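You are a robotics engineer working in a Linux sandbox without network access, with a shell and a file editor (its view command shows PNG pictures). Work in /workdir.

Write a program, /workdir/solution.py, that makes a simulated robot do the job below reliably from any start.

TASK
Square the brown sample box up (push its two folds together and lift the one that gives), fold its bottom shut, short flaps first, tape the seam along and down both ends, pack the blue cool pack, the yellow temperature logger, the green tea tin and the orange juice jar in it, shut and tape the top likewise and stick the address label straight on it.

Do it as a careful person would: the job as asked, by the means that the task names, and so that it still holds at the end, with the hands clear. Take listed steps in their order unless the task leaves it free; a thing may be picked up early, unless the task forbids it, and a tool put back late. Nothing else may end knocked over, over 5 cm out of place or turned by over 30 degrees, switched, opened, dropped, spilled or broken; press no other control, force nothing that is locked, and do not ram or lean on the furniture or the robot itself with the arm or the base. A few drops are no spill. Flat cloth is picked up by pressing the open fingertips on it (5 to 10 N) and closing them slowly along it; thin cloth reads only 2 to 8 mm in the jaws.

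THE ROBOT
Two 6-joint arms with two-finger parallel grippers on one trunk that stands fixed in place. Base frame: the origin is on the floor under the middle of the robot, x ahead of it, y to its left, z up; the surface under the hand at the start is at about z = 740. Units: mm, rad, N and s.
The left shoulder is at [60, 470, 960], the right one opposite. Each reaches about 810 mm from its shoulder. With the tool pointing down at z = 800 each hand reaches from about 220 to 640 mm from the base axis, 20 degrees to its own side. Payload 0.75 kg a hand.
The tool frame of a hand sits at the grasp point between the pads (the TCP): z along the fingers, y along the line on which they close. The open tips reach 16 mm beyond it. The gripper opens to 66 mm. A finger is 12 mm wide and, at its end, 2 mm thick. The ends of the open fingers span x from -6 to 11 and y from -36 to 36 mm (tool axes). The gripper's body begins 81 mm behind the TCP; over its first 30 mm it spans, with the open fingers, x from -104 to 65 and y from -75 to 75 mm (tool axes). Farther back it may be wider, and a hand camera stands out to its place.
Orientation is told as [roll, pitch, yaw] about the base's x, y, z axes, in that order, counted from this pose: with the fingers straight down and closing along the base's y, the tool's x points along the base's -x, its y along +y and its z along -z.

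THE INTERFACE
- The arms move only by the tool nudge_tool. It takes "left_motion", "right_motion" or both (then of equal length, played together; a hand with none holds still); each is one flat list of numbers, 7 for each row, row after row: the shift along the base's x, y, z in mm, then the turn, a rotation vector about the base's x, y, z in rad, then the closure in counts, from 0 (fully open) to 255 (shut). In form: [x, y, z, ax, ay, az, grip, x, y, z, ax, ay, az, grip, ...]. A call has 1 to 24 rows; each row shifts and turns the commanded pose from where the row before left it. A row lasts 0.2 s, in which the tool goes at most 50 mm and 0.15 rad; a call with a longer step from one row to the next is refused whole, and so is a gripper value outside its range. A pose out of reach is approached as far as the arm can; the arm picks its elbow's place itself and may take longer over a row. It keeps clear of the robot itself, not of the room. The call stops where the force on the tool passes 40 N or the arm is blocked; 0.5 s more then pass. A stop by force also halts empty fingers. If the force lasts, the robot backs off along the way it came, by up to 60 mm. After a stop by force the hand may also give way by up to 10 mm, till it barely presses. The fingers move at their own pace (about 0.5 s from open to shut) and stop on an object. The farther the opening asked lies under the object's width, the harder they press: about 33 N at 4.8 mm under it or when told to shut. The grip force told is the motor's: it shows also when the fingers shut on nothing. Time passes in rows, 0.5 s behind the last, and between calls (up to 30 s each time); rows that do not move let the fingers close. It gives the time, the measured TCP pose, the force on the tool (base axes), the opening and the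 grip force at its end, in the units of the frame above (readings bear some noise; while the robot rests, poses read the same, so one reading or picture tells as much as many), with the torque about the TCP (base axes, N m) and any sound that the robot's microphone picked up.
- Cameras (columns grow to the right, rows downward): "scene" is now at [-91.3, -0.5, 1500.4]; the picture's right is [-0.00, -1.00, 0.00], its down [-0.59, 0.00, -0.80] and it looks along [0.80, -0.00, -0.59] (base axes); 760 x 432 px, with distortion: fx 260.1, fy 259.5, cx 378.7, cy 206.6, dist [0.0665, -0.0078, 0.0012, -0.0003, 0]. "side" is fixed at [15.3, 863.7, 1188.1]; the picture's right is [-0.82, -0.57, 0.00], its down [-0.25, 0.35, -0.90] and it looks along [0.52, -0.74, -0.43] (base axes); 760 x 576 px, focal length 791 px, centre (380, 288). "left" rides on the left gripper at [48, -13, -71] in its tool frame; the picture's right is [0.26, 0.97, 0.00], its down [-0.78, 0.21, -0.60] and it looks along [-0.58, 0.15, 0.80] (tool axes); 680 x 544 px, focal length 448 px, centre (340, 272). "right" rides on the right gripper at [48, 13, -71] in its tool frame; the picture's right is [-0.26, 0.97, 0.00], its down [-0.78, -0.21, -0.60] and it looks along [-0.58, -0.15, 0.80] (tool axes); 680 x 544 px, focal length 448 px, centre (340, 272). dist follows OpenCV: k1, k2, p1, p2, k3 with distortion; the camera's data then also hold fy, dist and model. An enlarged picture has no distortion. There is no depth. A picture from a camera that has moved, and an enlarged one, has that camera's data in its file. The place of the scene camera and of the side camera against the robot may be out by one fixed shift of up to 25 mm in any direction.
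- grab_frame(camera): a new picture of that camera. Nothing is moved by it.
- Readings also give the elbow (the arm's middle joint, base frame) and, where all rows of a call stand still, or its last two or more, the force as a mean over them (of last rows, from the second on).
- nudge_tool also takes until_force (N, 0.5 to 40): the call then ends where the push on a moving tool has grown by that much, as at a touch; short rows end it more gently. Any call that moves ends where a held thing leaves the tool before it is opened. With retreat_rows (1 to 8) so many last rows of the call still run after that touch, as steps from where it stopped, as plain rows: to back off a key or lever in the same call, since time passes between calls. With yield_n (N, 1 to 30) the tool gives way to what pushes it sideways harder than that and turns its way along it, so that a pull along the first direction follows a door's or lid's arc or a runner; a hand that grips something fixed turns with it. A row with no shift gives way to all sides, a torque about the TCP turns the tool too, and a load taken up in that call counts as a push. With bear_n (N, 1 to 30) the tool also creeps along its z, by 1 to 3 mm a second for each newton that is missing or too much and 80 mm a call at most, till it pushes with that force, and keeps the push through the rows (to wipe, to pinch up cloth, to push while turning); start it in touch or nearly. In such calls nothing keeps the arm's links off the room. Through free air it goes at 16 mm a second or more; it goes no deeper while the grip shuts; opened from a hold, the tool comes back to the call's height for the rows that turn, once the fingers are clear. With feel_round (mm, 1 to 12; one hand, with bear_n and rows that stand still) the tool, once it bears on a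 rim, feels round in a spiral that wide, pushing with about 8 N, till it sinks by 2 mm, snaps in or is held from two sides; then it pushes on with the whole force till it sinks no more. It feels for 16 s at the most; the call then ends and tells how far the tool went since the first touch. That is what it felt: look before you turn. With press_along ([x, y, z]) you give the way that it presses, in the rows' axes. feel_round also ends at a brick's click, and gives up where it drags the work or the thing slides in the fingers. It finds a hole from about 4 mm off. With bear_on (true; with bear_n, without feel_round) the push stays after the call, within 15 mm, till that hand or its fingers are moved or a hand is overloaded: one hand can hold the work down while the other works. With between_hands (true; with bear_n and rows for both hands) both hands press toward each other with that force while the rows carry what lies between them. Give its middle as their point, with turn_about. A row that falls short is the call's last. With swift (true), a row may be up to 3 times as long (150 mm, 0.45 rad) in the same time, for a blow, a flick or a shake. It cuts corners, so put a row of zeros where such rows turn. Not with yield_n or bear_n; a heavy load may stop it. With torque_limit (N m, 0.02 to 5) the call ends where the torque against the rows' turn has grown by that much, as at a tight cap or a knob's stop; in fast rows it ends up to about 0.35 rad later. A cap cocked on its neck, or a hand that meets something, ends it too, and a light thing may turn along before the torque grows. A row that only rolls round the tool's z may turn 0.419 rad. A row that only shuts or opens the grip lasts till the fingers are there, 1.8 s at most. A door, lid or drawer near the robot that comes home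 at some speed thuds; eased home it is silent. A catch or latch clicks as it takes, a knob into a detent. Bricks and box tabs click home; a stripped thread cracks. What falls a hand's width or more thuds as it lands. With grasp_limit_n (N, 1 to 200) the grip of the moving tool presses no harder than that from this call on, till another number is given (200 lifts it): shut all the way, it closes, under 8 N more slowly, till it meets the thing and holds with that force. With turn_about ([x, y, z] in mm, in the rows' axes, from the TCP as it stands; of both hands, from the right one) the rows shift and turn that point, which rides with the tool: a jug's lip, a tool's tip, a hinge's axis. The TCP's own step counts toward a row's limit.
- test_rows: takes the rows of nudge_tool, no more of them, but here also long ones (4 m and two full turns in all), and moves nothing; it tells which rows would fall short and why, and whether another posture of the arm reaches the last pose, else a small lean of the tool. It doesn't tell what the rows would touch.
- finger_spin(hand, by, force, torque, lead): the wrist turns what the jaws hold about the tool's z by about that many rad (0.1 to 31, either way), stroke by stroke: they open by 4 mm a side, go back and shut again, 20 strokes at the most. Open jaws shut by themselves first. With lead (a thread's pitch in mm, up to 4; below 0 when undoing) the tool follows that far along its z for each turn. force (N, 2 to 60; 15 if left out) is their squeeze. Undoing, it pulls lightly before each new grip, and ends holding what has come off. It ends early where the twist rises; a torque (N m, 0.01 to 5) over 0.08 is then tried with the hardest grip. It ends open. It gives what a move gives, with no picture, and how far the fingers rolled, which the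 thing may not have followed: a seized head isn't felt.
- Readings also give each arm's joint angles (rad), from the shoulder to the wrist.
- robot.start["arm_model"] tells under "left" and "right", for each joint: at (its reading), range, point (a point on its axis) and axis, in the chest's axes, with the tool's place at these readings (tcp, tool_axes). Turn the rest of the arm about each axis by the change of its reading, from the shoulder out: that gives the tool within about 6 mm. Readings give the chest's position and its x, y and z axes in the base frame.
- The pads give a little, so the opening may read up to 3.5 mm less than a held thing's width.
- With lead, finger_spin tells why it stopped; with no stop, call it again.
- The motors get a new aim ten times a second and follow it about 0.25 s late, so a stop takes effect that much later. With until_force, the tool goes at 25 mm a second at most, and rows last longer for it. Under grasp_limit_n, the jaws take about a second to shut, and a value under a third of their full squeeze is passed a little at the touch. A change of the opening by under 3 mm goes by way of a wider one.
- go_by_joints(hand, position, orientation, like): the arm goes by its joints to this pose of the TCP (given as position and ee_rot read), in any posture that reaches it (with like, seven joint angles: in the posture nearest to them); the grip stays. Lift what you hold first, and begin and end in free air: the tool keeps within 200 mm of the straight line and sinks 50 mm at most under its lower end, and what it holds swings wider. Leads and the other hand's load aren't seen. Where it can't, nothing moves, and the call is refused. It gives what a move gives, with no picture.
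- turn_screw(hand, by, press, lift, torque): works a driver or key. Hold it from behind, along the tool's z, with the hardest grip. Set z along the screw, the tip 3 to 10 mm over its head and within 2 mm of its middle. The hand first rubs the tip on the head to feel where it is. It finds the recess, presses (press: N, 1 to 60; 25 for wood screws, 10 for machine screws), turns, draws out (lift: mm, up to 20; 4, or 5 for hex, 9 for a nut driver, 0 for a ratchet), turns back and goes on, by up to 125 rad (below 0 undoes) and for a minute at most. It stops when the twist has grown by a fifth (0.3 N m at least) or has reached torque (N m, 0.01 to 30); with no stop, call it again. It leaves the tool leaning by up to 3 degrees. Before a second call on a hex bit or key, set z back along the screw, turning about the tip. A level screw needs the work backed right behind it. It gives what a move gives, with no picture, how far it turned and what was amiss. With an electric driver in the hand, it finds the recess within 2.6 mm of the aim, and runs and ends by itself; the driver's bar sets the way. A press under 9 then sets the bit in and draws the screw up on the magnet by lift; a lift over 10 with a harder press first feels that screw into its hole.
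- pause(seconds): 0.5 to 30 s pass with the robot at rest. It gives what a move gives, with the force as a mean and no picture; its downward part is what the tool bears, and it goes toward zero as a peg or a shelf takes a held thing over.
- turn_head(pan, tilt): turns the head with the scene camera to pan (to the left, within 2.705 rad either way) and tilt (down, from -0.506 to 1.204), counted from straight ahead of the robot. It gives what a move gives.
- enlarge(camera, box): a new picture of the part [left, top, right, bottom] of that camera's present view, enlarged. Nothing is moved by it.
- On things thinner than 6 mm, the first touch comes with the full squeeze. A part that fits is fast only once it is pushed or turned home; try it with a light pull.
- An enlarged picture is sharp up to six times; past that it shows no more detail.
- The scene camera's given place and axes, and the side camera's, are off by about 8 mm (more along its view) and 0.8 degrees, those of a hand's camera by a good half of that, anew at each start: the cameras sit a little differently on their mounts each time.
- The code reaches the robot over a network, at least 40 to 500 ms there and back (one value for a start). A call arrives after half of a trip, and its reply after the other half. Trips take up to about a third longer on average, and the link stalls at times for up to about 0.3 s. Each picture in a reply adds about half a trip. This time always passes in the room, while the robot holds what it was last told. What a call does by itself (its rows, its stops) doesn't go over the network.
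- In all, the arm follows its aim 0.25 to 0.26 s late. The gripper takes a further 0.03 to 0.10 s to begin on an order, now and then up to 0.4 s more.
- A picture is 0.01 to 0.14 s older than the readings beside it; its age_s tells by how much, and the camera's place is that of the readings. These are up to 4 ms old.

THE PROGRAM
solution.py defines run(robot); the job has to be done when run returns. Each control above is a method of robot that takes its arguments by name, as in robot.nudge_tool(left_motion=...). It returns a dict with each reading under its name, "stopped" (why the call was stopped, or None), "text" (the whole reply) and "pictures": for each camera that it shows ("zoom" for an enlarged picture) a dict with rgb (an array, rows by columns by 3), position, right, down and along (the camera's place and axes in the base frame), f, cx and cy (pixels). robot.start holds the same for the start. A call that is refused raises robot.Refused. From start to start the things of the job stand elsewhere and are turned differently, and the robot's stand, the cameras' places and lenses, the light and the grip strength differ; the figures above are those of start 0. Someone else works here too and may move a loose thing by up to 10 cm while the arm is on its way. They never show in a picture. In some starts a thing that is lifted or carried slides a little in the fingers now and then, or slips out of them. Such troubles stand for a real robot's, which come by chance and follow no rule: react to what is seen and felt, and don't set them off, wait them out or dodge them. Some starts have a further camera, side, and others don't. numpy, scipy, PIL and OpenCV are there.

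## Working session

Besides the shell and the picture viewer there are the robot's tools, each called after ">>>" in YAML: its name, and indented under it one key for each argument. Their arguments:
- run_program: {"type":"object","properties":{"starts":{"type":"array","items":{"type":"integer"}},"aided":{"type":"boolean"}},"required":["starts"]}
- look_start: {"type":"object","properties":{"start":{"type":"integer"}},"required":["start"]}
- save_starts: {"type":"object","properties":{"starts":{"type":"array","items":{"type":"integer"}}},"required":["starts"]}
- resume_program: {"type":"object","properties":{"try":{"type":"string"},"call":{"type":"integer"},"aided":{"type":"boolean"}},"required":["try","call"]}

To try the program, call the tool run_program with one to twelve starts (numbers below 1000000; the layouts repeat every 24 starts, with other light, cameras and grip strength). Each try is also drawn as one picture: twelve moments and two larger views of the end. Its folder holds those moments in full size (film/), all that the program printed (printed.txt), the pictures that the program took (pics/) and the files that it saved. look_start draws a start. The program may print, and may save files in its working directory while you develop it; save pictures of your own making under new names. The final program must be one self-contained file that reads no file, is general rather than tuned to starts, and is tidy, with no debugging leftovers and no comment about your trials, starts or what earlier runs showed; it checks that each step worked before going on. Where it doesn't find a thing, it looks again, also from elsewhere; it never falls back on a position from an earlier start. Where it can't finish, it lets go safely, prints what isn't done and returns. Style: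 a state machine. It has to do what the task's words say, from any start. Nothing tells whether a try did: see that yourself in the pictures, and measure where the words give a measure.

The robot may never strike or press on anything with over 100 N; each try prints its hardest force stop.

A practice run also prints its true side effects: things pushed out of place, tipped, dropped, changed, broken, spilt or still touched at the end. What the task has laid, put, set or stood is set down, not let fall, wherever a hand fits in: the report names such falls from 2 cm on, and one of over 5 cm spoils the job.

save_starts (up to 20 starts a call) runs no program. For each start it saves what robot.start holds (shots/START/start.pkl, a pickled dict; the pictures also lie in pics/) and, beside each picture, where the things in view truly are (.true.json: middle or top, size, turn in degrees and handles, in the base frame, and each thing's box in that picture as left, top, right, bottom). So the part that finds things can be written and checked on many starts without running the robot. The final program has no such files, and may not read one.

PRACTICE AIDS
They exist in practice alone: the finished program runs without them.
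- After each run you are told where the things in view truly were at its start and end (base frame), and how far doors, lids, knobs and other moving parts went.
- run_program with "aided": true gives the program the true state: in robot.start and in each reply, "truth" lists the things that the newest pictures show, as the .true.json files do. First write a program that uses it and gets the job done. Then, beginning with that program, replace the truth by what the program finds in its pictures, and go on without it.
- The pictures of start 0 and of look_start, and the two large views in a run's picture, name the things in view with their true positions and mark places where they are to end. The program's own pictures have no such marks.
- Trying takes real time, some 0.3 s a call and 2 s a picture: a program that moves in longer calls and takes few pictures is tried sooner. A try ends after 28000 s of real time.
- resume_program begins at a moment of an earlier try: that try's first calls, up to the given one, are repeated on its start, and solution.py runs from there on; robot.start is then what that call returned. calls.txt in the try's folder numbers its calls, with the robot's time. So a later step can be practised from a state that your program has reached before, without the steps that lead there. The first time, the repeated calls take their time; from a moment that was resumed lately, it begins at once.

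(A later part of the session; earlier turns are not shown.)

View /workdir/v/all0.png

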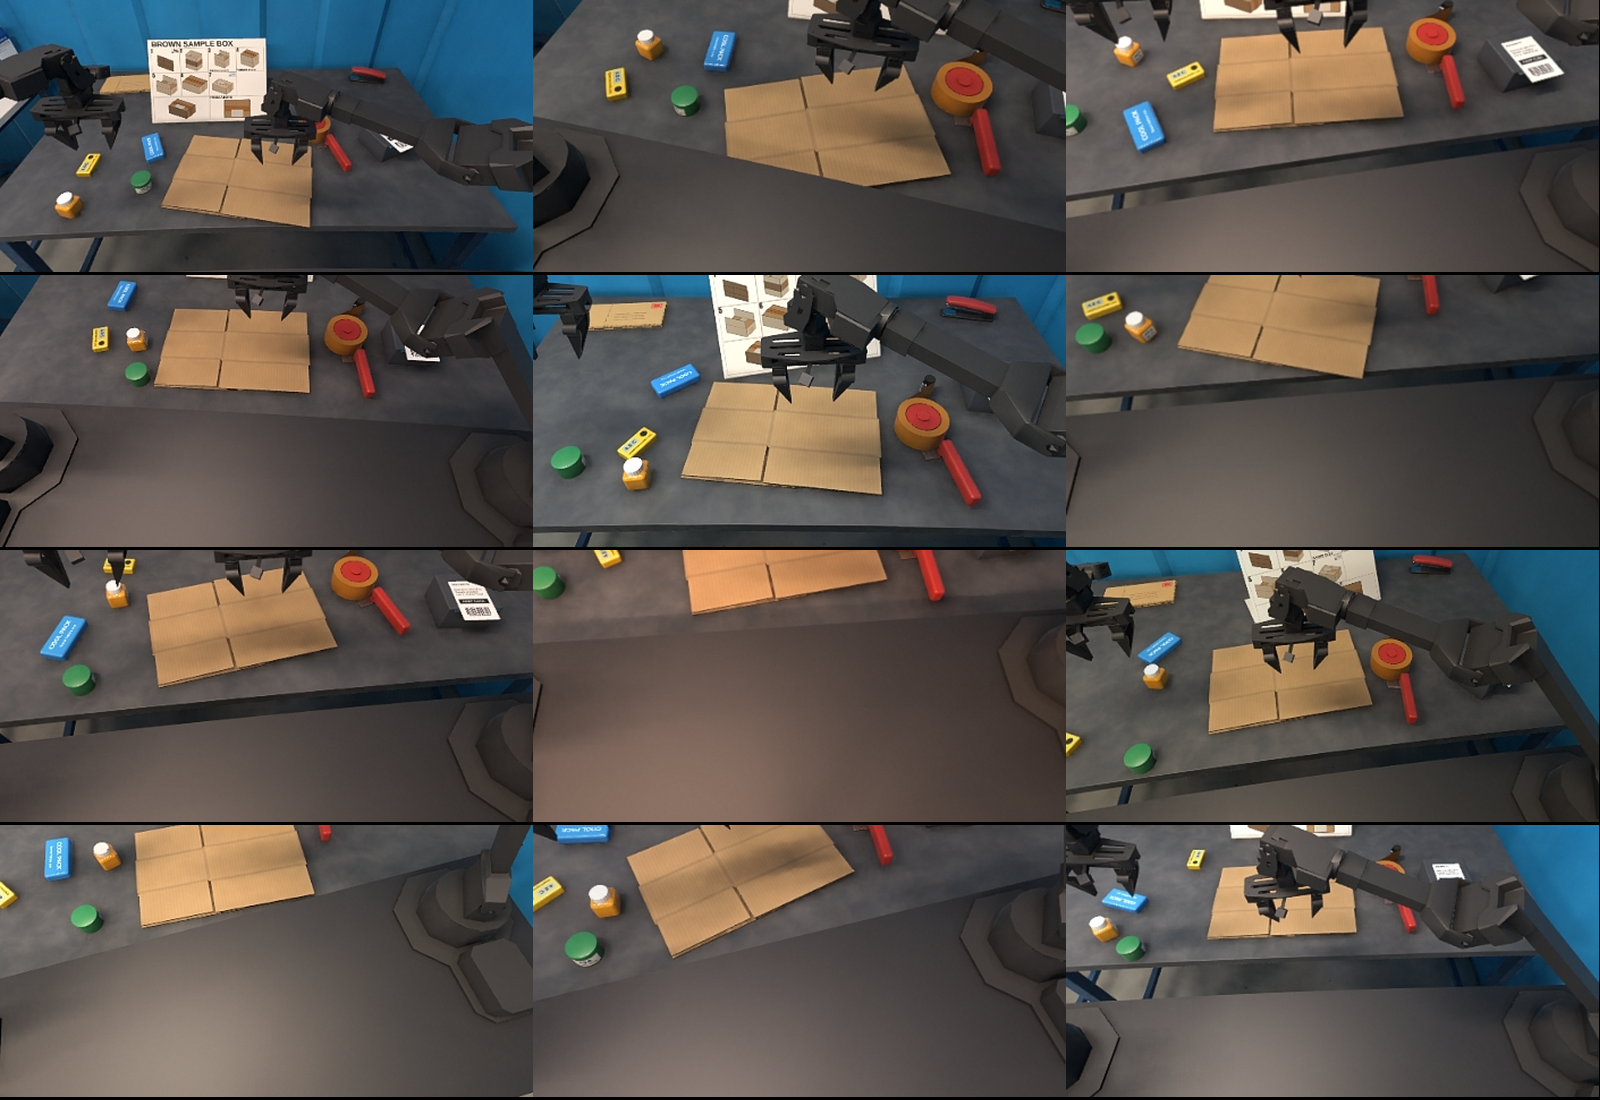

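View /workdir/v/all1.png

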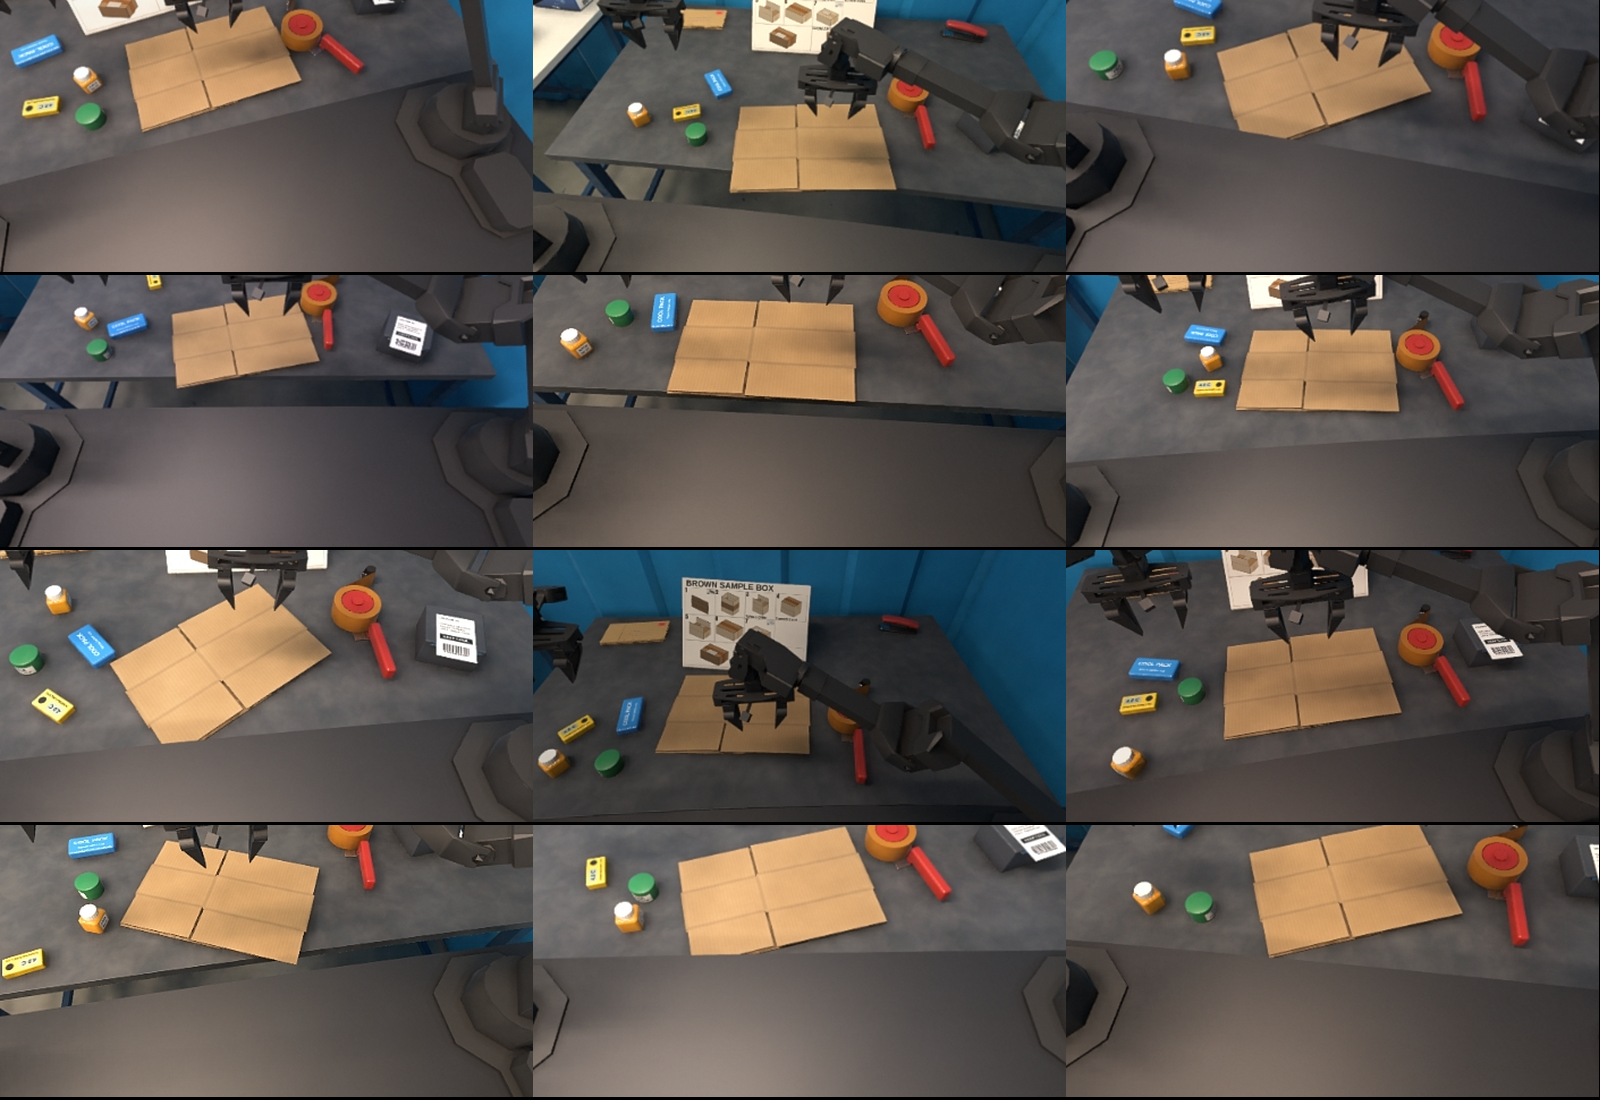

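```bash
cd /workdir; python3 - <<'E'
import pickle,numpy as np
for i in range(24):
    s=pickle.load(open(f'shots/{i}/start.pkl','rb'))
    p=s['pictures']
    print(i,s['head pan, tilt'],p['scene']['position'],p['scene']['f'],p['scene']['rgb'].shape,p['scene'].get('model'),p['left']['f'],p['right']['f'],p['left'].get('dist'),p['side']['position'],p['side']['f'],s['left_position'],s['right_position'],s['chest position'])
E
cat > solution.py <<'E'
import json, numpy as np
def run(robot):
    print(json.dumps(robot.start.get('truth')))
    print([a for a in dir(robot) if not a.startswith('_')])
    r=robot.nudge_tool(right_motion=[0,-40,10,0,0,0,0]*12,left_motion=[0,10,0,0,0,0,0]*12)
    print(r['text']); print(r.keys(), r['pictures'].keys())
    r=robot.enlarge(camera='scene',box=[270,155,400,245]); print(r['text'])
    r=robot.enlarge(camera='side',box=[0,50,340,360])
    r=robot.enlarge(camera='side',box=[360,150,480,240])
    r=robot.enlarge(camera='side',box=[450,135,590,240])
    r=robot.enlarge(camera='scene',box=[410,200,540,290])
    print(json.dumps(r.get('truth')))
    r=robot.enlarge(camera='side',box=[150,0,450,240])
E
```

```text
0 [-0.003, 0.637] [-9.1300e+01 -5.0000e-01  1.5004e+03] 260.1 (432, 760, 3) radial 448.1 448.1 None [  15.3  863.7 1188.1] 791.3 [342.9, 347.0, 1036.7] [351.8, -37.6, 967.0] [0.0, -0.1, 959.8]
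1 [0.22, 0.923] [-113.7   20.8 1470. ] 369.0 (432, 760, 3) radial 448.1 448.1 None [ 187.5  927.  1306.9] 628.8 [310.2, 361.6, 1094.0] [288.6, 20.3, 967.4] [0.1, -0.0, 960.1]
2 [-0.159, 0.894] [-110.1  -15.6 1473. ] 363.9 (432, 760, 3) radial 448.1 448.1 None [   2.4 1142.7 1390.5] 791.3 [363.2, 207.4, 1038.5] [285.6, -53.3, 1054.5] [0.0, 0.0, 959.9]
3 [0.045, 0.991] [-117.5    4.  1463.6] 273.0 (432, 760, 3) radial 448.1 448.1 None [  -4.3  820.1 1222.1] 742.8 [399.2, 395.2, 1087.7] [353.6, 2.8, 966.7] [-0.1, 0.2, 960.0]
4 [0.0, 0.759] [ -98.7   -0.  1486.8] 359.9 (432, 760, 3) radial 448.1 448.1 None [  18.   829.4 1158.9] 735.8 [403.3, 368.4, 1057.9] [351.6, -38.7, 1014.6] [0.1, -0.2, 959.9]
5 [-0.072, 1.058] [-124.    -6.1 1457.8] 336.0 (432, 760, 3) radial 448.1 448.1 None [ 220.   876.8 1211.2] 681.8 [455.4, 385.8, 993.6] [352.2, -33.9, 967.5] [0.1, -0.2, 959.8]
6 [-0.105, 0.927] [-112.2  -10.  1469.6] 344.0 (432, 760, 3) radial 448.1 448.1 None [  63.7  725.4 1274.5] 757.8 [310.1, 172.0, 1070.5] [345.0, -78.4, 993.7] [-0.1, 0.0, 960.0]
7 [-0.079, 1.114] [-129.5   -6.1 1453.4] 361.7 (432, 760, 3) radial 448.1 448.1 None [  92.4  885.6 1118.1] 752.5 [356.4, 315.9, 1080.0] [288.9, -21.4, 1035.1] [-0.0, 0.1, 960.0]
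8 [-0.122, 0.796] [-102.1  -12.9 1482.8] 305.8 (432, 760, 3) radial 448.1 448.1 None [-663.3  767.5 1315.3] 791.3 [391.4, 343.6, 1015.0] [353.4, -7.1, 966.3] [-0.1, -0.1, 960.1]
9 [-0.274, 1.129] [-133.6  -20.6 1452.3] 301.9 (432, 760, 3) radial 448.1 448.1 None [ 217.5  853.2 1293.3] 639.2 [358.4, 215.1, 1034.6] [278.3, -82.2, 1077.7] [-0.0, 0.1, 960.1]
10 [-0.265, 1.028] [-123.8  -22.7 1460.4] 368.4 (432, 760, 3) radial 448.1 448.1 None [ 456.5  821.  1177. ] 567.2 [313.6, 165.4, 1049.1] [346.0, -73.4, 968.3] [-0.1, -0.2, 959.8]
11 [-0.042, 0.918] [-111.    -4.  1470.6] 280.8 (432, 760, 3) radial 448.1 448.1 None [  76.8  939.  1140.5] 783.5 [339.0, 387.1, 994.2] [287.2, 32.4, 966.9] [-0.0, 0.2, 960.2]
12 [-0.278, 1.042] [-125.3  -23.2 1459.4] 290.3 (432, 760, 3) radial 448.1 448.1 None [-312.7  555.8 1300.2] 791.3 [386.9, 242.9, 1056.5] [350.4, -48.0, 967.9] [0.1, 0.0, 960.1]
13 [0.101, 0.815] [-103.4   10.6 1480.7] 287.7 (432, 760, 3) radial 448.1 448.1 None [ 101.8  827.8 1290.5] 698.8 [412.1, 350.6, 1070.1] [352.4, -26.1, 967.2] [-0.2, -0.0, 959.9]
14 [0.199, 0.972] [-117.5   18.1 1465.4] 358.9 (432, 760, 3) radial 448.1 448.1 None [ 180.6 1450.9 1221.3] 791.3 [376.3, 396.7, 1099.5] [284.3, 50.4, 964.1] [-0.1, 0.2, 959.9]
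15 [0.005, 1.004] [-1.1840e+02  4.0000e-01  1.4627e+03] 264.7 (432, 760, 3) radial 448.1 448.1 None [ 258.5  968.3 1120.5] 709.7 [397.6, 359.9, 1023.8] [289.5, -20.2, 1048.6] [-0.2, 0.1, 960.1]
16 [0.068, 0.977] [-116.4    6.2 1464.9] 338.2 (432, 760, 3) radial 448.1 448.1 None [  44.1  860.3 1291.8] 706.3 [304.7, 322.6, 1041.2] [353.6, 4.6, 967.2] [0.1, 0.1, 959.9]
17 [-0.058, 0.915] [-110.8   -5.5 1470.9] 300.5 (432, 760, 3) radial 448.1 448.1 None [ 171.5  742.4 1276.8] 778.5 [347.3, 234.5, 1078.8] [289.1, -21.2, 1042.8] [0.1, 0.1, 959.9]
18 [-0.094, 0.895] [-109.5   -9.3 1472.7] 362.2 (432, 760, 3) radial 448.1 448.1 None [ 203.2   21.8 1841.5] 581.8 [414.6, 338.3, 1001.8] [347.7, -67.4, 988.5] [-0.0, -0.0, 960.0]
19 [-0.017, 0.702] [ -95.1   -2.  1493. ] 266.9 (432, 760, 3) radial 448.1 448.1 None [  -9.9  915.5 1210.1] 791.3 [324.2, 409.5, 1077.6] [284.6, 50.1, 966.1] [-0.1, 0.1, 959.9]
20 [-0.155, 0.846] [-106.4  -15.7 1477.5] 313.5 (432, 760, 3) radial 448.1 448.1 None [ 193.7  781.9 1090.6] 703.1 [371.0, 193.5, 1030.3] [286.2, -48.5, 1049.9] [0.1, -0.0, 959.9]
21 [-0.15, 0.983] [-117.5  -13.6 1464.5] 334.6 (432, 760, 3) radial 448.1 448.1 None [  31.1  719.3 1312.7] 686.4 [331.9, 255.4, 1091.1] [287.2, -40.8, 1048.1] [0.1, 0.0, 959.9]
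22 [-0.023, 1.03] [-121.1   -2.  1460.3] 349.8 (432, 760, 3) radial 448.1 448.1 None [ 733.6  838.1 1091.2] 617.4 [402.9, 372.0, 1002.7] [388.1, -621.1, 956.9] [0.1, 0.0, 960.1]
23 [0.099, 1.033] [-121.8    8.6 1460. ] 357.0 (432, 760, 3) radial 448.1 448.1 None [  96.8  860.2 1153.2] 726.1 [334.1, 348.1, 991.1] [350.5, -48.4, 1022.1] [0.0, 0.2, 959.9]
```

>>> run_program:
  starts: [0]
  aided: true

```text
start 0: the program ran to its end; ended at 4 s after 7 calls; force stops 0; side effects: none; picture: runs/003_start0/film.png
truly, at the start (base frame, mm): brown sample box middle [489.0, 138.0, 742.0], turned -100.0 degrees; blue cool pack middle [582.0, 355.0, 752.0], turned 25.0 degrees; brown sample box inside top [445.0, 146.0, 828.0], turned -100.0 degrees; yellow temperature logger middle [520.0, 529.0, 750.0], turned -2.0 degrees; green tea tin middle [444.0, 345.0, 760.0], turned -58.0 degrees; orange juice jar middle [375.0, 510.0, 770.0], turned 165.0 degrees; address label middle [561.0, -421.0, 815.0], turned -66.0 degrees; brown sample box back bottom flap middle [367.0, -13.0, 752.0], turned to 0.0 degrees (shut 90.0, open 0.0); brown sample box right bottom flap middle [364.0, -48.0, 745.0], turned to -0.0 degrees (shut 90.0, open 0.0); brown sample box back wall middle [459.0, -29.0, 752.0], turned to 178.0 degrees (shut 90.0, open 0.0); brown sample box back top flap middle [551.0, -45.0, 752.0], turned to 0.0 degrees (shut 90.0, open 0.0); brown sample box front bottom flap middle [396.0, 155.0, 742.0], turned to 0.0 degrees (shut 90.0, open 0.0); brown sample box left bottom flap middle [406.0, 189.0, 749.0], turned to 0.0 degrees (shut 90.0, open 0.0); brown sample box left wall middle [495.0, 173.0, 749.0], turned to 2.0 degrees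 (shut 90.0, open 0.0); brown sample box front top flap middle [581.0, 122.0, 742.0], turned to 0.0 degrees (shut 90.0, open 0.0); brown sample box left top flap middle [583.0, 157.0, 749.0], turned to 0.0 degrees (shut 90.0, open 0.0)
truly, at the end (base frame, mm): brown sample box middle [489.0, 138.0, 742.0], turned -100.0 degrees; blue cool pack middle [582.0, 355.0, 752.0], turned 25.0 degrees; brown sample box inside top [445.0, 146.0, 828.0], turned -100.0 degrees; yellow temperature logger middle [520.0, 529.0, 750.0], turned -2.0 degrees; green tea tin middle [444.0, 345.0, 760.0], turned -58.0 degrees; orange juice jar middle [375.0, 510.0, 770.0], turned 165.0 degrees; address label middle [561.0, -421.0, 815.0], turned -66.0 degrees; brown sample box left bottom flap middle [406.0, 189.0, 749.0], turned to 0.0 degrees (shut 90.0, open 0.0); label feeder middle [585.0, -411.0, 777.0], turned -66.0 degrees; brown sample box front bottom flap middle [396.0, 155.0, 742.0], turned to 0.0 degrees (shut 90.0, open 0.0); brown sample box left wall middle [495.0, 173.0, 749.0], turned to 2.0 degrees (shut 90.0, open 0.0)
truly, parts that move: brown sample box back bottom flap turns from 90 (shut) to 0 (open) degrees: 0 at the start, 0 to 0 on the way, 0 at the end; brown sample box right bottom flap turns from 90 (shut) to 0 (open) degrees: -0 at the start, -0 to -0 on the way, -0 at the end; brown sample box back wall turns from 90 (shut) to 0 (open) degrees: 178 at the start, 178 to 178 on the way, 178 at the end; brown sample box back top flap turns from 90 (shut) to 0 (open) degrees: 0 at the start, 0 to 0 on the way, 0 at the end; brown sample box front bottom flap turns from 90 (shut) to 0 (open) degrees: 0 at the start, 0 to 0 on the way, 0 at the end; brown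 sample box left bottom flap turns from 90 (shut) to 0 (open) degrees: 0 at the start, 0 to 0 on the way, 0 at the end; brown sample box left wall turns from 90 (shut) to 0 (open) degrees: 2 at the start, 2 to 2 on the way, 2 at the end; brown sample box front top flap turns from 90 (shut) to 0 (open) degrees: 0 at the start, 0 to 0 on the way, 0 at the end
3]
chest position: [0.0, -0.1, 959.8]
chest axes: [[1.0, 0.0, 0.0], [0.0, 1.0, 0.0], [0.0, 0.0, 1.0]]
head pan, tilt: [-0.003, 0.637]
dict_keys(['stopped', 'text', 'time_s', 'left_position', 'left_ee_rot', 'left_contact_force', 'left_wrist_torque', 'left_grip_width', 'left_finger_force', 'left_joint angles', 'left_elbow', 'right_position', 'right_ee_rot', 'right_contact_force', 'right_wrist_torque', 'right_grip_width', 'right_finger_force', 'right_joint angles', 'right_elbow', "left joints allow a turn about the tool's z of", "right joints allow a turn about the tool's z of", 'chest position', 'chest axes', 'head pan, tilt', 'truth', 'pictures']) dict_keys([])
4.83 times; it has an f, cx and cy of its own
[{"name": "brown sample box", "centre": [489.0, 138.0, 742.0], "size": [240.0, 101.0, 4.0], "yaw": -100.0, "tilt": 0, "foot_top_z": [740.0, 743.0]}, {"name": "blue cool pack", "centre": [582.0, 355.0, 752.0], "size": [110.0, 54.0, 24.0], "yaw": 25.0, "tilt": 0, "foot_top_z": [740.0, 764.0]}, {"name": "brown sample box inside", "top": [445.0, 146.0, 828.0], "size": [228.0, 158.0], "yaw": -100.0}, {"name": "yellow temperature logger", "centre": [520.0, 529.0, 750.0], "size": [75.0, 40.0, 20.0], "yaw": -2.0, "tilt": 0, "foot_top_z": [740.0, 760.0]}, {"name": "green tea tin", "centre": [444.0, 345.0, 760.0], "size": [54.0, 54.0, 40.0], "yaw": -58.0, "tilt": 0, "foot_top_z": [740.0, 780.0]}, {"name": "orange juice jar", "centre":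 [375.0, 510.0, 770.0], "size": [44.0, 44.0, 61.0], "yaw": 165.0, "tilt": 0, "foot_top_z": [740.0, 801.0]}, {"name": "address label", "centre": [561.0, -421.0, 815.0], "size": [76.0, 114.0, 0.0], "yaw": -66.0, "tilt": 0, "foot_top_z": [814.0, 816.0]}, {"name": "brown sample box left bottom flap", "centre": [406.0, 189.0, 749.0], "handles": [[367.0, 168.0, 750.0]], "moves": "turns", "axis": [-0.17, -0.98, 0.03], "pivot": [449.0, 181.0, 749.0], "now": 0.0, "shut_open": [90.0, 0.0]}, {"name": "label feeder", "centre": [585.0, -411.0, 777.0], "size": [120.0, 118.0, 75.0], "yaw": -66.0, "tilt": 0, "foot_top_z": [740.0, 815.0]}, {"name": "brown sample box front bottom flap", "centre": [396.0, 155.0, 742.0], "handles": [[369.0, 199.0, 742.0]], "moves": "turns", "axis": [0.17, 0.98, 0.0], "pivot": [439.0, 147.0, 742.0], "now": 0.0, "shut_open": [90.0, 0.0]}, {"name": "brown sample box left wall", "centre": [495.0, 173.0, 749.0], "moves": "turns", "axis": [-0.98, 0.17, 0.0], "pivot": [480.0, 89.0, 750.0], "now": 2.0, "shut_open": [90.0, 0.0]}]
```

```bash
cd /workdir; ls -R runs; cut -c1-400 runs/003_start0/printed.txt; cat runs/003_start0/calls.txt | cut -c1-300; python3 -c "import mujoco; print(mujoco.__version__)"
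```

```text
runs:
003_start0

runs/003_start0:
calls.txt
film
film.png
pics
printed.txt
solution.py

runs/003_start0/film:
00_0s.png
01_0s.png
02_0s.png
03_0s.png
04_0s.png
05_0s.png
06_4s.png
07_4s.png
08_4s.png
09_4s.png
10_4s.png
11_4s.png

runs/003_start0/pics:
000_left.json
000_left.png
000_right.json
000_right.png
000_scene.json
000_scene.png
000_side.json
000_side.png
002_zoom.json
002_zoom.png
003_zoom.json
003_zoom.png
004_zoom.json
004_zoom.png
005_zoom.json
005_zoom.png
006_zoom.json
006_zoom.png
007_zoom.json
007_zoom.png
[{"name": "brown sample box", "centre": [489.0, 138.0, 742.0], "size": [240.0, 101.0, 4.0], "yaw": -100.0, "tilt": 0, "foot_top_z": [740.0, 743.0]}, {"name": "blue cool pack", "centre": [582.0, 355.0, 752.0], "size": [110.0, 54.0, 24.0], "yaw": 25.0, "tilt": 0, "foot_top_z": [740.0, 764.0]}, {"name": "brown sample box inside", "top": [445.0, 146.0, 828.0], "size": [228.0, 158.0], "yaw": -100.0}, {
['Refused', 'start']
time_s: 3.0
left_position: [345.3, 465.8, 1034.1]
left_ee_rot: [-0.002, 0.017, -0.002]
left_contact_force: [5.4, -0.8, 1.9]
left_wrist_torque: [0.03, 0.11, 0.01]
left_grip_width: 66.1
left_finger_force: 0.0
left_joint angles: [0.014, -0.227, 0.0, 1.904, 0.002, 1.482, 0.012]
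left_elbow: [51.7, 469.2, 1266.1]
right_position: [351.1, -515.9, 1091.3]
right_ee_rot: [0.01, 0.011, 0.0]
right_contact_force: [-3.5, -0.6, -3.6]
right_wrist_torque: [-0.03, -0.19, -0.03]
right_grip_width: 65.9
right_finger_force: 0.1
right_joint angles: [-0.162, -0.202, 0.0, 1.689, 0.009, 1.667, -0.162]
right_elbow: [60.3, -469.2, 1266.2]
left joints allow a turn about the tool's z of: [2.967, -2.967]
right joints allow a turn about the tool's z of: [3.142, -2.793]
chest position: [0.0, -0.1, 959.8]
chest axes: [[1.0, 0.0, 0.0], [0.0, 1.0, 0.0], [0.0, 0.0, 1.0]]
head pan, tilt: [-0.003, 0.637]
dict_keys(['stopped', 'text', 'time_s', 'left_position', 'left_ee_rot', 'left_contact_force', 'left_wrist_torque', 'left_grip_width', 'left_finger_force', 'left_joint angles', 'left_elbow', 'right_position', 'right_ee_rot', 'right_contact_force', 'right_wrist_torque', 'right_grip_width', 'right_finger_force', 'right_joint angles', 'right_elbow', "left joints allow a turn about the tool's z of", "r
4.83 times; it has an f, cx and cy of its own
[{"name": "brown sample box", "centre": [489.0, 138.0, 742.0], "size": [240.0, 101.0, 4.0], "yaw": -100.0, "tilt": 0, "foot_top_z": [740.0, 743.0]}, {"name": "blue cool pack", "centre": [582.0, 355.0, 752.0], "size": [110.0, 54.0, 24.0], "yaw": 25.0, "tilt": 0, "foot_top_z": [740.0, 764.0]}, {"name": "brown sample box inside", "top": [445.0, 146.0, 828.0], "size": [228.0, 158.0], "yaw": -100.0}, {
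1 3.0 s nudge_tool
2 3.1 s enlarge
3 3.3 s enlarge
4 3.5 s enlarge
5 3.7 s enlarge
6 3.8 s enlarge
7 4.0 s enlarge
3.10.0
```

```bash
cd /workdir; cat > mont.py <<'E'
#!/usr/bin/env python3
"""mont.py out cols width files... : montage"""
import sys
from PIL import Image, ImageDraw
out,cols,w=sys.argv[1],int(sys.argv[2]),int(sys.argv[3])
ims=[]
for f in sys.argv[4:]:
    im=Image.open(f).convert('RGB'); im=im.resize((w,int(im.height*w/im.width)),Image.LANCZOS)
    ImageDraw.Draw(im).text((3,3),f.split('/')[-1],fill=(255,255,0)); ims.append(im)
rows=[ims[i:i+cols] for i in range(0,len(ims),cols)]
H=sum(max(i.height for i in r) for r in rows)
W=Image.new('RGB',(w*cols,H));y=0
for r in rows:
    for j,i in enumerate(r): W.paste(i,(j*w,y))
    y+=max(i.height for i in r)
W.save(out)
E
chmod +x mont.py; ./mont.py v/m.png 2 760 runs/003_start0/pics/00[3457]_zoom.png
```

```text
(no output)
```

View /workdir/v/m.png

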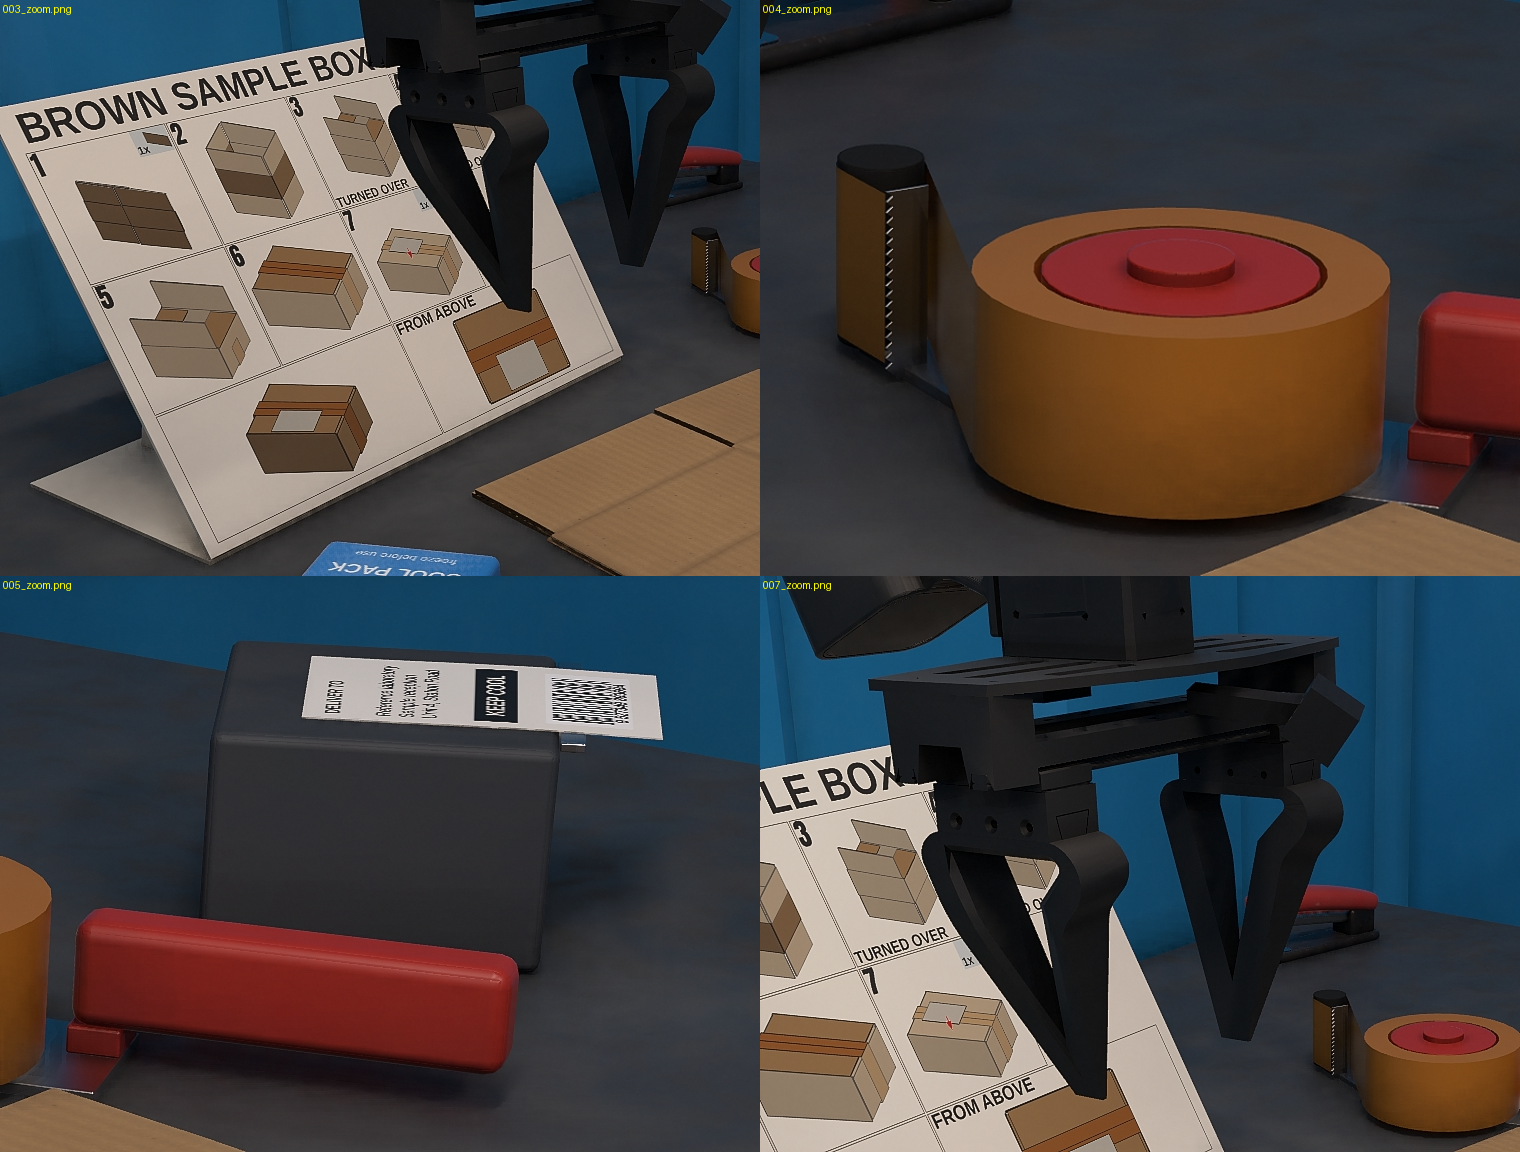

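View /workdir/runs/003_start0/pics/002_zoom.png

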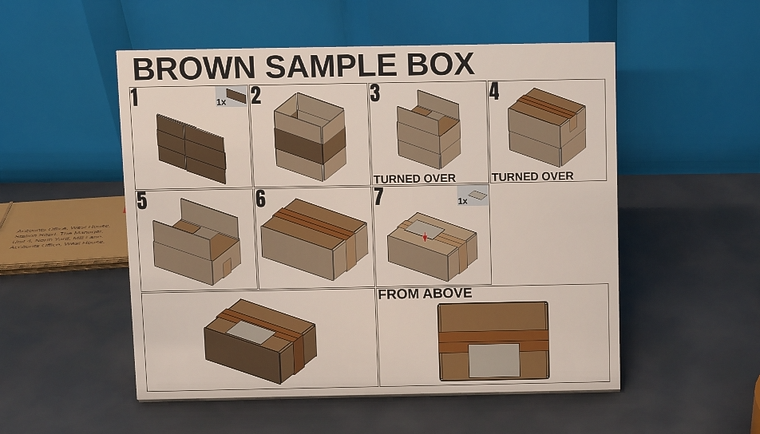

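```bash
cd /workdir; mkdir -p dev; cat > dev/base0.py <<'E'
import json, time, pickle
import numpy as np, cv2
from scipy.spatial.transform import Rotation as Rot
np.set_printoptions(precision=1, suppress=True, linewidth=200)
DOWN = np.diag([-1., 1., -1.])
def vec(*a): return np.array(a, float)
def unit(v): return np.asarray(v, float) / np.linalg.norm(v)
def rot(axis, deg): return Rot.from_rotvec(unit(axis) * np.radians(deg)).as_matrix()
def rotvec(R): return Rot.from_matrix(R).as_rotvec()
X, Y, Z = np.eye(3)
def frame(z, y):
    z = unit(z); x = unit(np.cross(y, z)); return np.column_stack([x, np.cross(z, x), z])
def framex(z, x):
    z = unit(z); y = unit(np.cross(z, x)); return np.column_stack([np.cross(y, z), y, z])
class Rig:
    def __init__(s, robot):
        s.robot = robot; s.r = robot.start; s.log = []; s.n = 0
        s.cmd = {h: s.pose(h) for h in ('left', 'right')}
        s.grip = {h: 0 if s.r[h + '_grip_width'] > 60 else 255 for h in ('left', 'right')}
    def pose(s, h):
        return np.array(s.r[h + '_position'], float), Rot.from_euler('xyz', s.r[h + '_ee_rot']).as_matrix() @ DOWN
    def call(s, name, **k):
        r = getattr(s.robot, name)(**k); s.n += 1
        if 'left_position' in r: s.r = r
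        s.log.append((s.n, name, k, {a: b for a, b in r.items() if a != 'pictures'}, {c: {a: b for a, b in p.items() if a != 'rgb'} for c, p in r['pictures'].items()}))
        if r.get('stopped'): print('  STOP', s.n, r['stopped'])
        return r
    def move(s, left=None, right=None, speed=150, turn=0.6, hold=0, **k):
        goals = {h: g for h, g in (('left', left), ('right', right)) if g is not None}
        goals = {h: (g if isinstance(g, list) else [g]) for h, g in goals.items()}
        rows = {h: [] for h in goals}
        cur = dict(s.cmd)
        for i in range(max(len(g) for g in goals.values())):
            d = {}
            for h, g in goals.items():
                p, R = g[min(i, len(g) - 1)]
                d[h] = np.r_[p - cur[h][0], rotvec(R @ cur[h][1].T)]; cur[h] = (np.array(p, float), R)
            n = max(1, int(np.ceil(max(max(np.linalg.norm(v[:3]) / (speed * .2), np.linalg.norm(v[3:]) / (turn * .2)) for v in d.values()) - 1e-6)))
            for h in goals: rows[h] += [np.r_[d[h] / n, s.grip[h]]] * n
        for h in goals: rows[h] += [np.r_[np.zeros(6), s.grip[h]]] * hold
        N = len(next(iter(rows.values())))
        for a in range(0, N, 24):
            r = s.call('nudge_tool', **{h + '_motion': [float(x) for x in np.ravel(rows[h][a:a + 24])] for h in goals}, **k)
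            if r['stopped']:
                for h in goals: s.cmd[h] = s.pose(h)
                return r
        s.cmd = cur
        return r
    def jaws(s, hold=3, **k):
        s.grip.update({h: g for h, g in k.items() if h in s.grip})
        return s.move(**{h: s.cmd[h] if h in s.grip else g for h, g in k.items()}, hold=hold)
    def pic(s, cam, box=None):
        if box is None: r = s.call('grab_frame', camera=cam); p = r['pictures'][cam]
        else: r = s.call('enlarge', camera=cam, box=[int(b) for b in box]); p = r['pictures']['zoom']
        s.truth = {t['name'].replace('brown sample box ', ''): t for t in r.get('truth', [])}
        return p
    def show(s, h, tag=''):
        p, R = s.pose(h)
        print(s.n, tag, h, 'at', p, 'err', p - s.cmd[h][0], np.degrees(rotvec(R @ s.cmd[h][1].T)), 'F', s.r[h + '_contact_force'], 'T', s.r[h + '_wrist_torque'], 'w', s.r[h + '_grip_width'], s.r[h + '_finger_force'], 't', s.r['time_s'])
    def save(s): pickle.dump(s.log, open('log.pkl', 'wb'))
def run(robot):
    g = Rig(robot); t = time.time()
    try: main(g)
    finally:
        g.save(); print('real', time.time() - t, 'sim', g.r['time_s'], 'calls', g.n)
E
cat > dev/e1.py <<'E'
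def main(g):
    import os; print(os.getcwd())
    t=time.time()
    for i in range(3):
        g.move(right=(vec(350,-100,950),DOWN)); g.show('right')
        g.move(right=g.cmd['right']); g.show('right')
        g.move(right=(vec(400,-200,900),DOWN)); g.show('right')
    print('time',time.time()-t)
    g.move(left=(vec(350,450,1000),DOWN))
    t=time.time()
    for p,R in [((400,-230,900),DOWN),((480,-230,860),DOWN),((330,-250,860),DOWN),((550,-230,880),rot(Y,25)@DOWN),((520,-300,850),rot(Z,90)@DOWN),((520,-170,850),rot(Z,-80)@DOWN),((380,-390,900),DOWN)]:
        g.move(right=(vec(*p),R)); g.show('right'); g.pic('right')
    print('time',time.time()-t)
    for p,R in [((350,0,950),DOWN),((330,50,1000),rot(Z,20)@DOWN),((400,-50,950),rot(Z,90)@DOWN),((400,-50,900),rot(X,30)@rot(Z,90)@DOWN),((400,0,950),rot(X,70)@rot(Z,-90)@DOWN),((400,0,950),rot(X,40)@rot(Z,-90)@DOWN)]:
        if R[1,0]>0.1 and g.cmd['right'][1][1,0]<0: g.move(right=(vec(400,-50,950),rot(X,30)@DOWN))
        g.move(right=(vec(*p),R)); g.show('right'); g.pic('right')
    print(g.r['text'])
    g.pic('scene')
E
cat dev/base0.py dev/e1.py > solution.py
```

```text
(no output)
```

>>> run_program:
  starts: [3]
  aided: true

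```text
start 3: the program ran to its end; ended at 60 s after 39 calls; force stops 0; side effects: none; picture: runs/004_start3/film.png
truly, at the start (base frame, mm): brown sample box middle [415.0, 170.0, 742.0], turned -90.0 degrees; blue cool pack middle [585.0, 454.0, 752.0], turned 176.0 degrees; brown sample box inside top [370.0, 170.0, 828.0], turned -90.0 degrees; yellow temperature logger middle [416.0, 466.0, 750.0], turned -163.0 degrees; green tea tin middle [301.0, 328.0, 760.0], turned 100.0 degrees; orange juice jar middle [407.0, 358.0, 770.0], turned 14.0 degrees; address label middle [410.0, -390.0, 815.0], turned -90.0 degrees; brown sample box back bottom flap middle [321.0, 0.0, 752.0], turned to 0.0 degrees (shut 90.0, open 0.0); brown sample box back wall middle [415.0, 0.0, 752.0], turned to 178.0 degrees (shut 90.0, open 0.0); brown sample box back top flap middle [509.0, 0.0, 752.0], turned to 0.0 degrees (shut 90.0, open 0.0); brown sample box front bottom flap middle [321.0, 170.0, 742.0], turned to 0.0 degrees (shut 90.0, open 0.0); brown sample box left bottom flap middle [325.0, 205.0, 749.0], turned to 0.0 degrees (shut 90.0, open 0.0); brown sample box left wall middle [415.0, 205.0, 749.0], turned to 2.0 degrees (shut 90.0, open 0.0); red tape gun middle [424.0, -233.0, 769.0], turned 5.0 degrees; brown sample box front top flap middle [509.0, 170.0, 742.0], turned to 0.0 degrees (shut 90.0, open 0.0); brown sample box left top flap middle [505.0, 205.0, 749.0], turned to 0.0 degrees (shut 90.0, open 0.0)
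truly, at the end (base frame, mm): brown sample box middle [415.0, 170.0, 742.0], turned -90.0 degrees; blue cool pack middle [585.0, 454.0, 752.0], turned 176.0 degrees; brown sample box inside top [370.0, 170.0, 828.0], turned -90.0 degrees; yellow temperature logger middle [416.0, 466.0, 750.0], turned -163.0 degrees; green tea tin middle [301.0, 328.0, 760.0], turned 100.0 degrees; orange juice jar middle [407.0, 358.0, 770.0], turned 14.0 degrees; address label middle [410.0, -390.0, 815.0], turned -90.0 degrees; brown sample box back wall middle [415.0, 0.0, 752.0], turned to 178.0 degrees (shut 90.0, open 0.0); brown sample box back bottom flap middle [321.0, 0.0, 752.0], turned to 0.0 degrees (shut 90.0, open 0.0); brown sample box back top flap middle [509.0, 0.0, 752.0], turned to 0.0 degrees (shut 90.0, open 0.0); red tape gun middle [424.0, -233.0, 769.0], turned 5.0 degrees; brown sample box front bottom flap middle [321.0, 170.0, 742.0], turned to 0.0 degrees (shut 90.0, open 0.0); brown sample box left wall middle [415.0, 205.0, 749.0], turned to 2.0 degrees (shut 90.0, open 0.0); brown sample box front top flap middle [509.0, 170.0, 742.0], turned to 0.0 degrees (shut 90.0, open 0.0); brown sample box left bottom flap middle [325.0, 205.0, 749.0], turned to 0.0 degrees (shut 90.0, open 0.0); brown sample box left top flap middle [505.0, 205.0, 749.0], turned to 0.0 degrees (shut 90.0, open 0.0)
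truly, parts that move: brown sample box back bottom flap turns from 90 (shut) to 0 (open) degrees: 0 at the start, 0 to 0 on the way, 0 at the end; brown sample box back wall turns from 90 (shut) to 0 (open) degrees: 178 at the start, 178 to 178 on the way, 178 at the end; brown sample box back top flap turns from 90 (shut) to 0 (open) degrees: 0 at the start, 0 to 0 on the way, 0 at the end; brown sample box front bottom flap turns from 90 (shut) to 0 (open) degrees: 0 at the start, 0 to 0 on the way, 0 at the end; brown sample box left bottom flap turns from 90 (shut) to 0 (open) degrees: 0 at the start, 0 to 0 on the way, 0 at the end; brown sample box left wall turns from 90 (shut) to 0 (open) degrees: 2 at the start, 2 to 2 on the way, 2 at the end; brown sample box front top flap turns from 90 (shut) to 0 (open) degrees: 0 at the start, 0 to 0 on the way, 0 at the end; brown sample box left top flap turns from 90 (shut) to 0 (open) degrees: 0 at the start, 0 to 0 on the way, 0 at the end
5.8 0.1 t 16.1
13  right at [ 474.6 -232.7  865.2] err [-5.4 -2.7  5.2] [0.6 0.  0. ] F [-6.5, -3.6, -0.8] T [0.02, -0.14, 0.01] w 65.8 0.0 t 17.8
15  right at [ 329.8 -251.6  862. ] err [-0.2 -1.6  2. ] [0.  0.7 0. ] F [4.2, 3.2, -2.5] T [-0.08, 0.1, 0.02] w 65.8 0.0 t 20.3
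17  right at [ 529.2 -230.1  884.8] err [-20.8  -0.1   4.8] [ 0.5 -2.3 -0.3] F [-4.3, -0.8, 0.7] T [-0.01, -0.17, -0.05] w 65.8 0.0 t 23.3
19  right at [ 498.4 -303.1  843. ] err [-21.6  -3.1  -7. ] [ 2.   3.7 -0. ] F [8.3, 3.7, -2.0] T [-0.11, 0.1, 0.04] w 65.8 0.0 t 27.2
22  right at [ 500.1 -175.4  856.1] err [-19.9  -5.4   6.1] [-3.3 -1.   0.3] F [-8.6, -6.1, -0.5] T [0.08, -0.12, 0.04] w 65.8 0.1 t 34.4
24  right at [ 361.3 -389.4  904. ] err [-18.7   0.6   4. ] [ 0.9 -1.7 -0.1] F [6.8, 1.3, -1.3] T [0.03, -0.16, -0.02] w 65.8 0.0 t 38.0
time 14.296693801879883
26  right at [332.6  -4.3 954.5] err [-17.4  -4.3   4.5] [ 0.3 -2.4  0.2] F [-5.1, -8.9, -2.9] T [0.07, -0.01, 0.04] w 65.8 0.0 t 41.9
28  right at [319.5  34.1 991.3] err [-10.5 -15.9  -8.7] [ 1.3 -2.3 -5.5] F [-2.4, -5.0, -0.7] T [0.14, -0.11, -0.03] w 65.8 0.0 t 43.9
30  right at [385.1 -64.3 927.6] err [-14.9 -14.3 -22.4] [ 1.   2.7 -5.4] F [6.3, 7.3, -0.6] T [0.02, -0.04, 0.0] w 65.8 0.1 t 47.2
32  right at [385.1 -67.2 878.2] err [-14.9 -17.2 -21.8] [ 0.9  5.2 -3.1] F [6.5, 6.4, -2.6] T [-0.07, 0.11, 0.06] w 65.8 0.1 t 49.4
35  right at [388.5 -16.4 948.2] err [-11.5 -16.4  -1.8] [-3.7  3.7 -2.5] F [1.5, 0.9, 1.5] T [0.02, 0.0, 0.14] w 65.8 0.1 t 57.2
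37  right at [384.7 -18.9 942.5] err [-15.3 -18.9  -7.5] [-3.7  2.9 -4.7] F [-5.8, -4.9, -1.5] T [0.05, -0.08, -0.06] w 65.8 0.0 t 59.4
time_s: 59.4
left_position: [349.3, 450.6, 999.1]
left_ee_rot: [-0.005, 0.005, 0.002]
left_contact_force: [1.7, -1.0, 0.1]
left_wrist_torque: [0.0, -0.03, 0.03]
left_grip_width: 66.0
left_finger_force: 0.0
left_joint angles: [0.063, -0.201, 0.0, 1.995, 0.005, 1.353, 0.063]
left_elbow: [56.6, 468.3, 1266.3]
right_position: [384.7, -18.9, 942.5]
right_ee_rot: [-0.059, 0.63, -1.69]
right_contact_force: [-5.8, -4.9, -1.5]
right_wrist_torque: [0.05, -0.08, -0.06]
right_grip_width: 65.8
right_finger_force: 0.0
right_joint angles: [0.801, 0.44, 0.0, 1.478, 0.585, 0.82, 2.152]
right_elbow: [186.8, -339.6, 1206.9]
right joints allow a turn about the tool's z of: [0.873, -5.236]
chest position: [-0.1, 0.2, 960.0]
chest axes: [[1.0, 0.0, 0.0], [0.0, 1.0, 0.0], [0.0, 0.0, 1.0]]
head pan, tilt: [0.045, 0.991]
real 38.43112850189209 sim 59.4 calls 39
```

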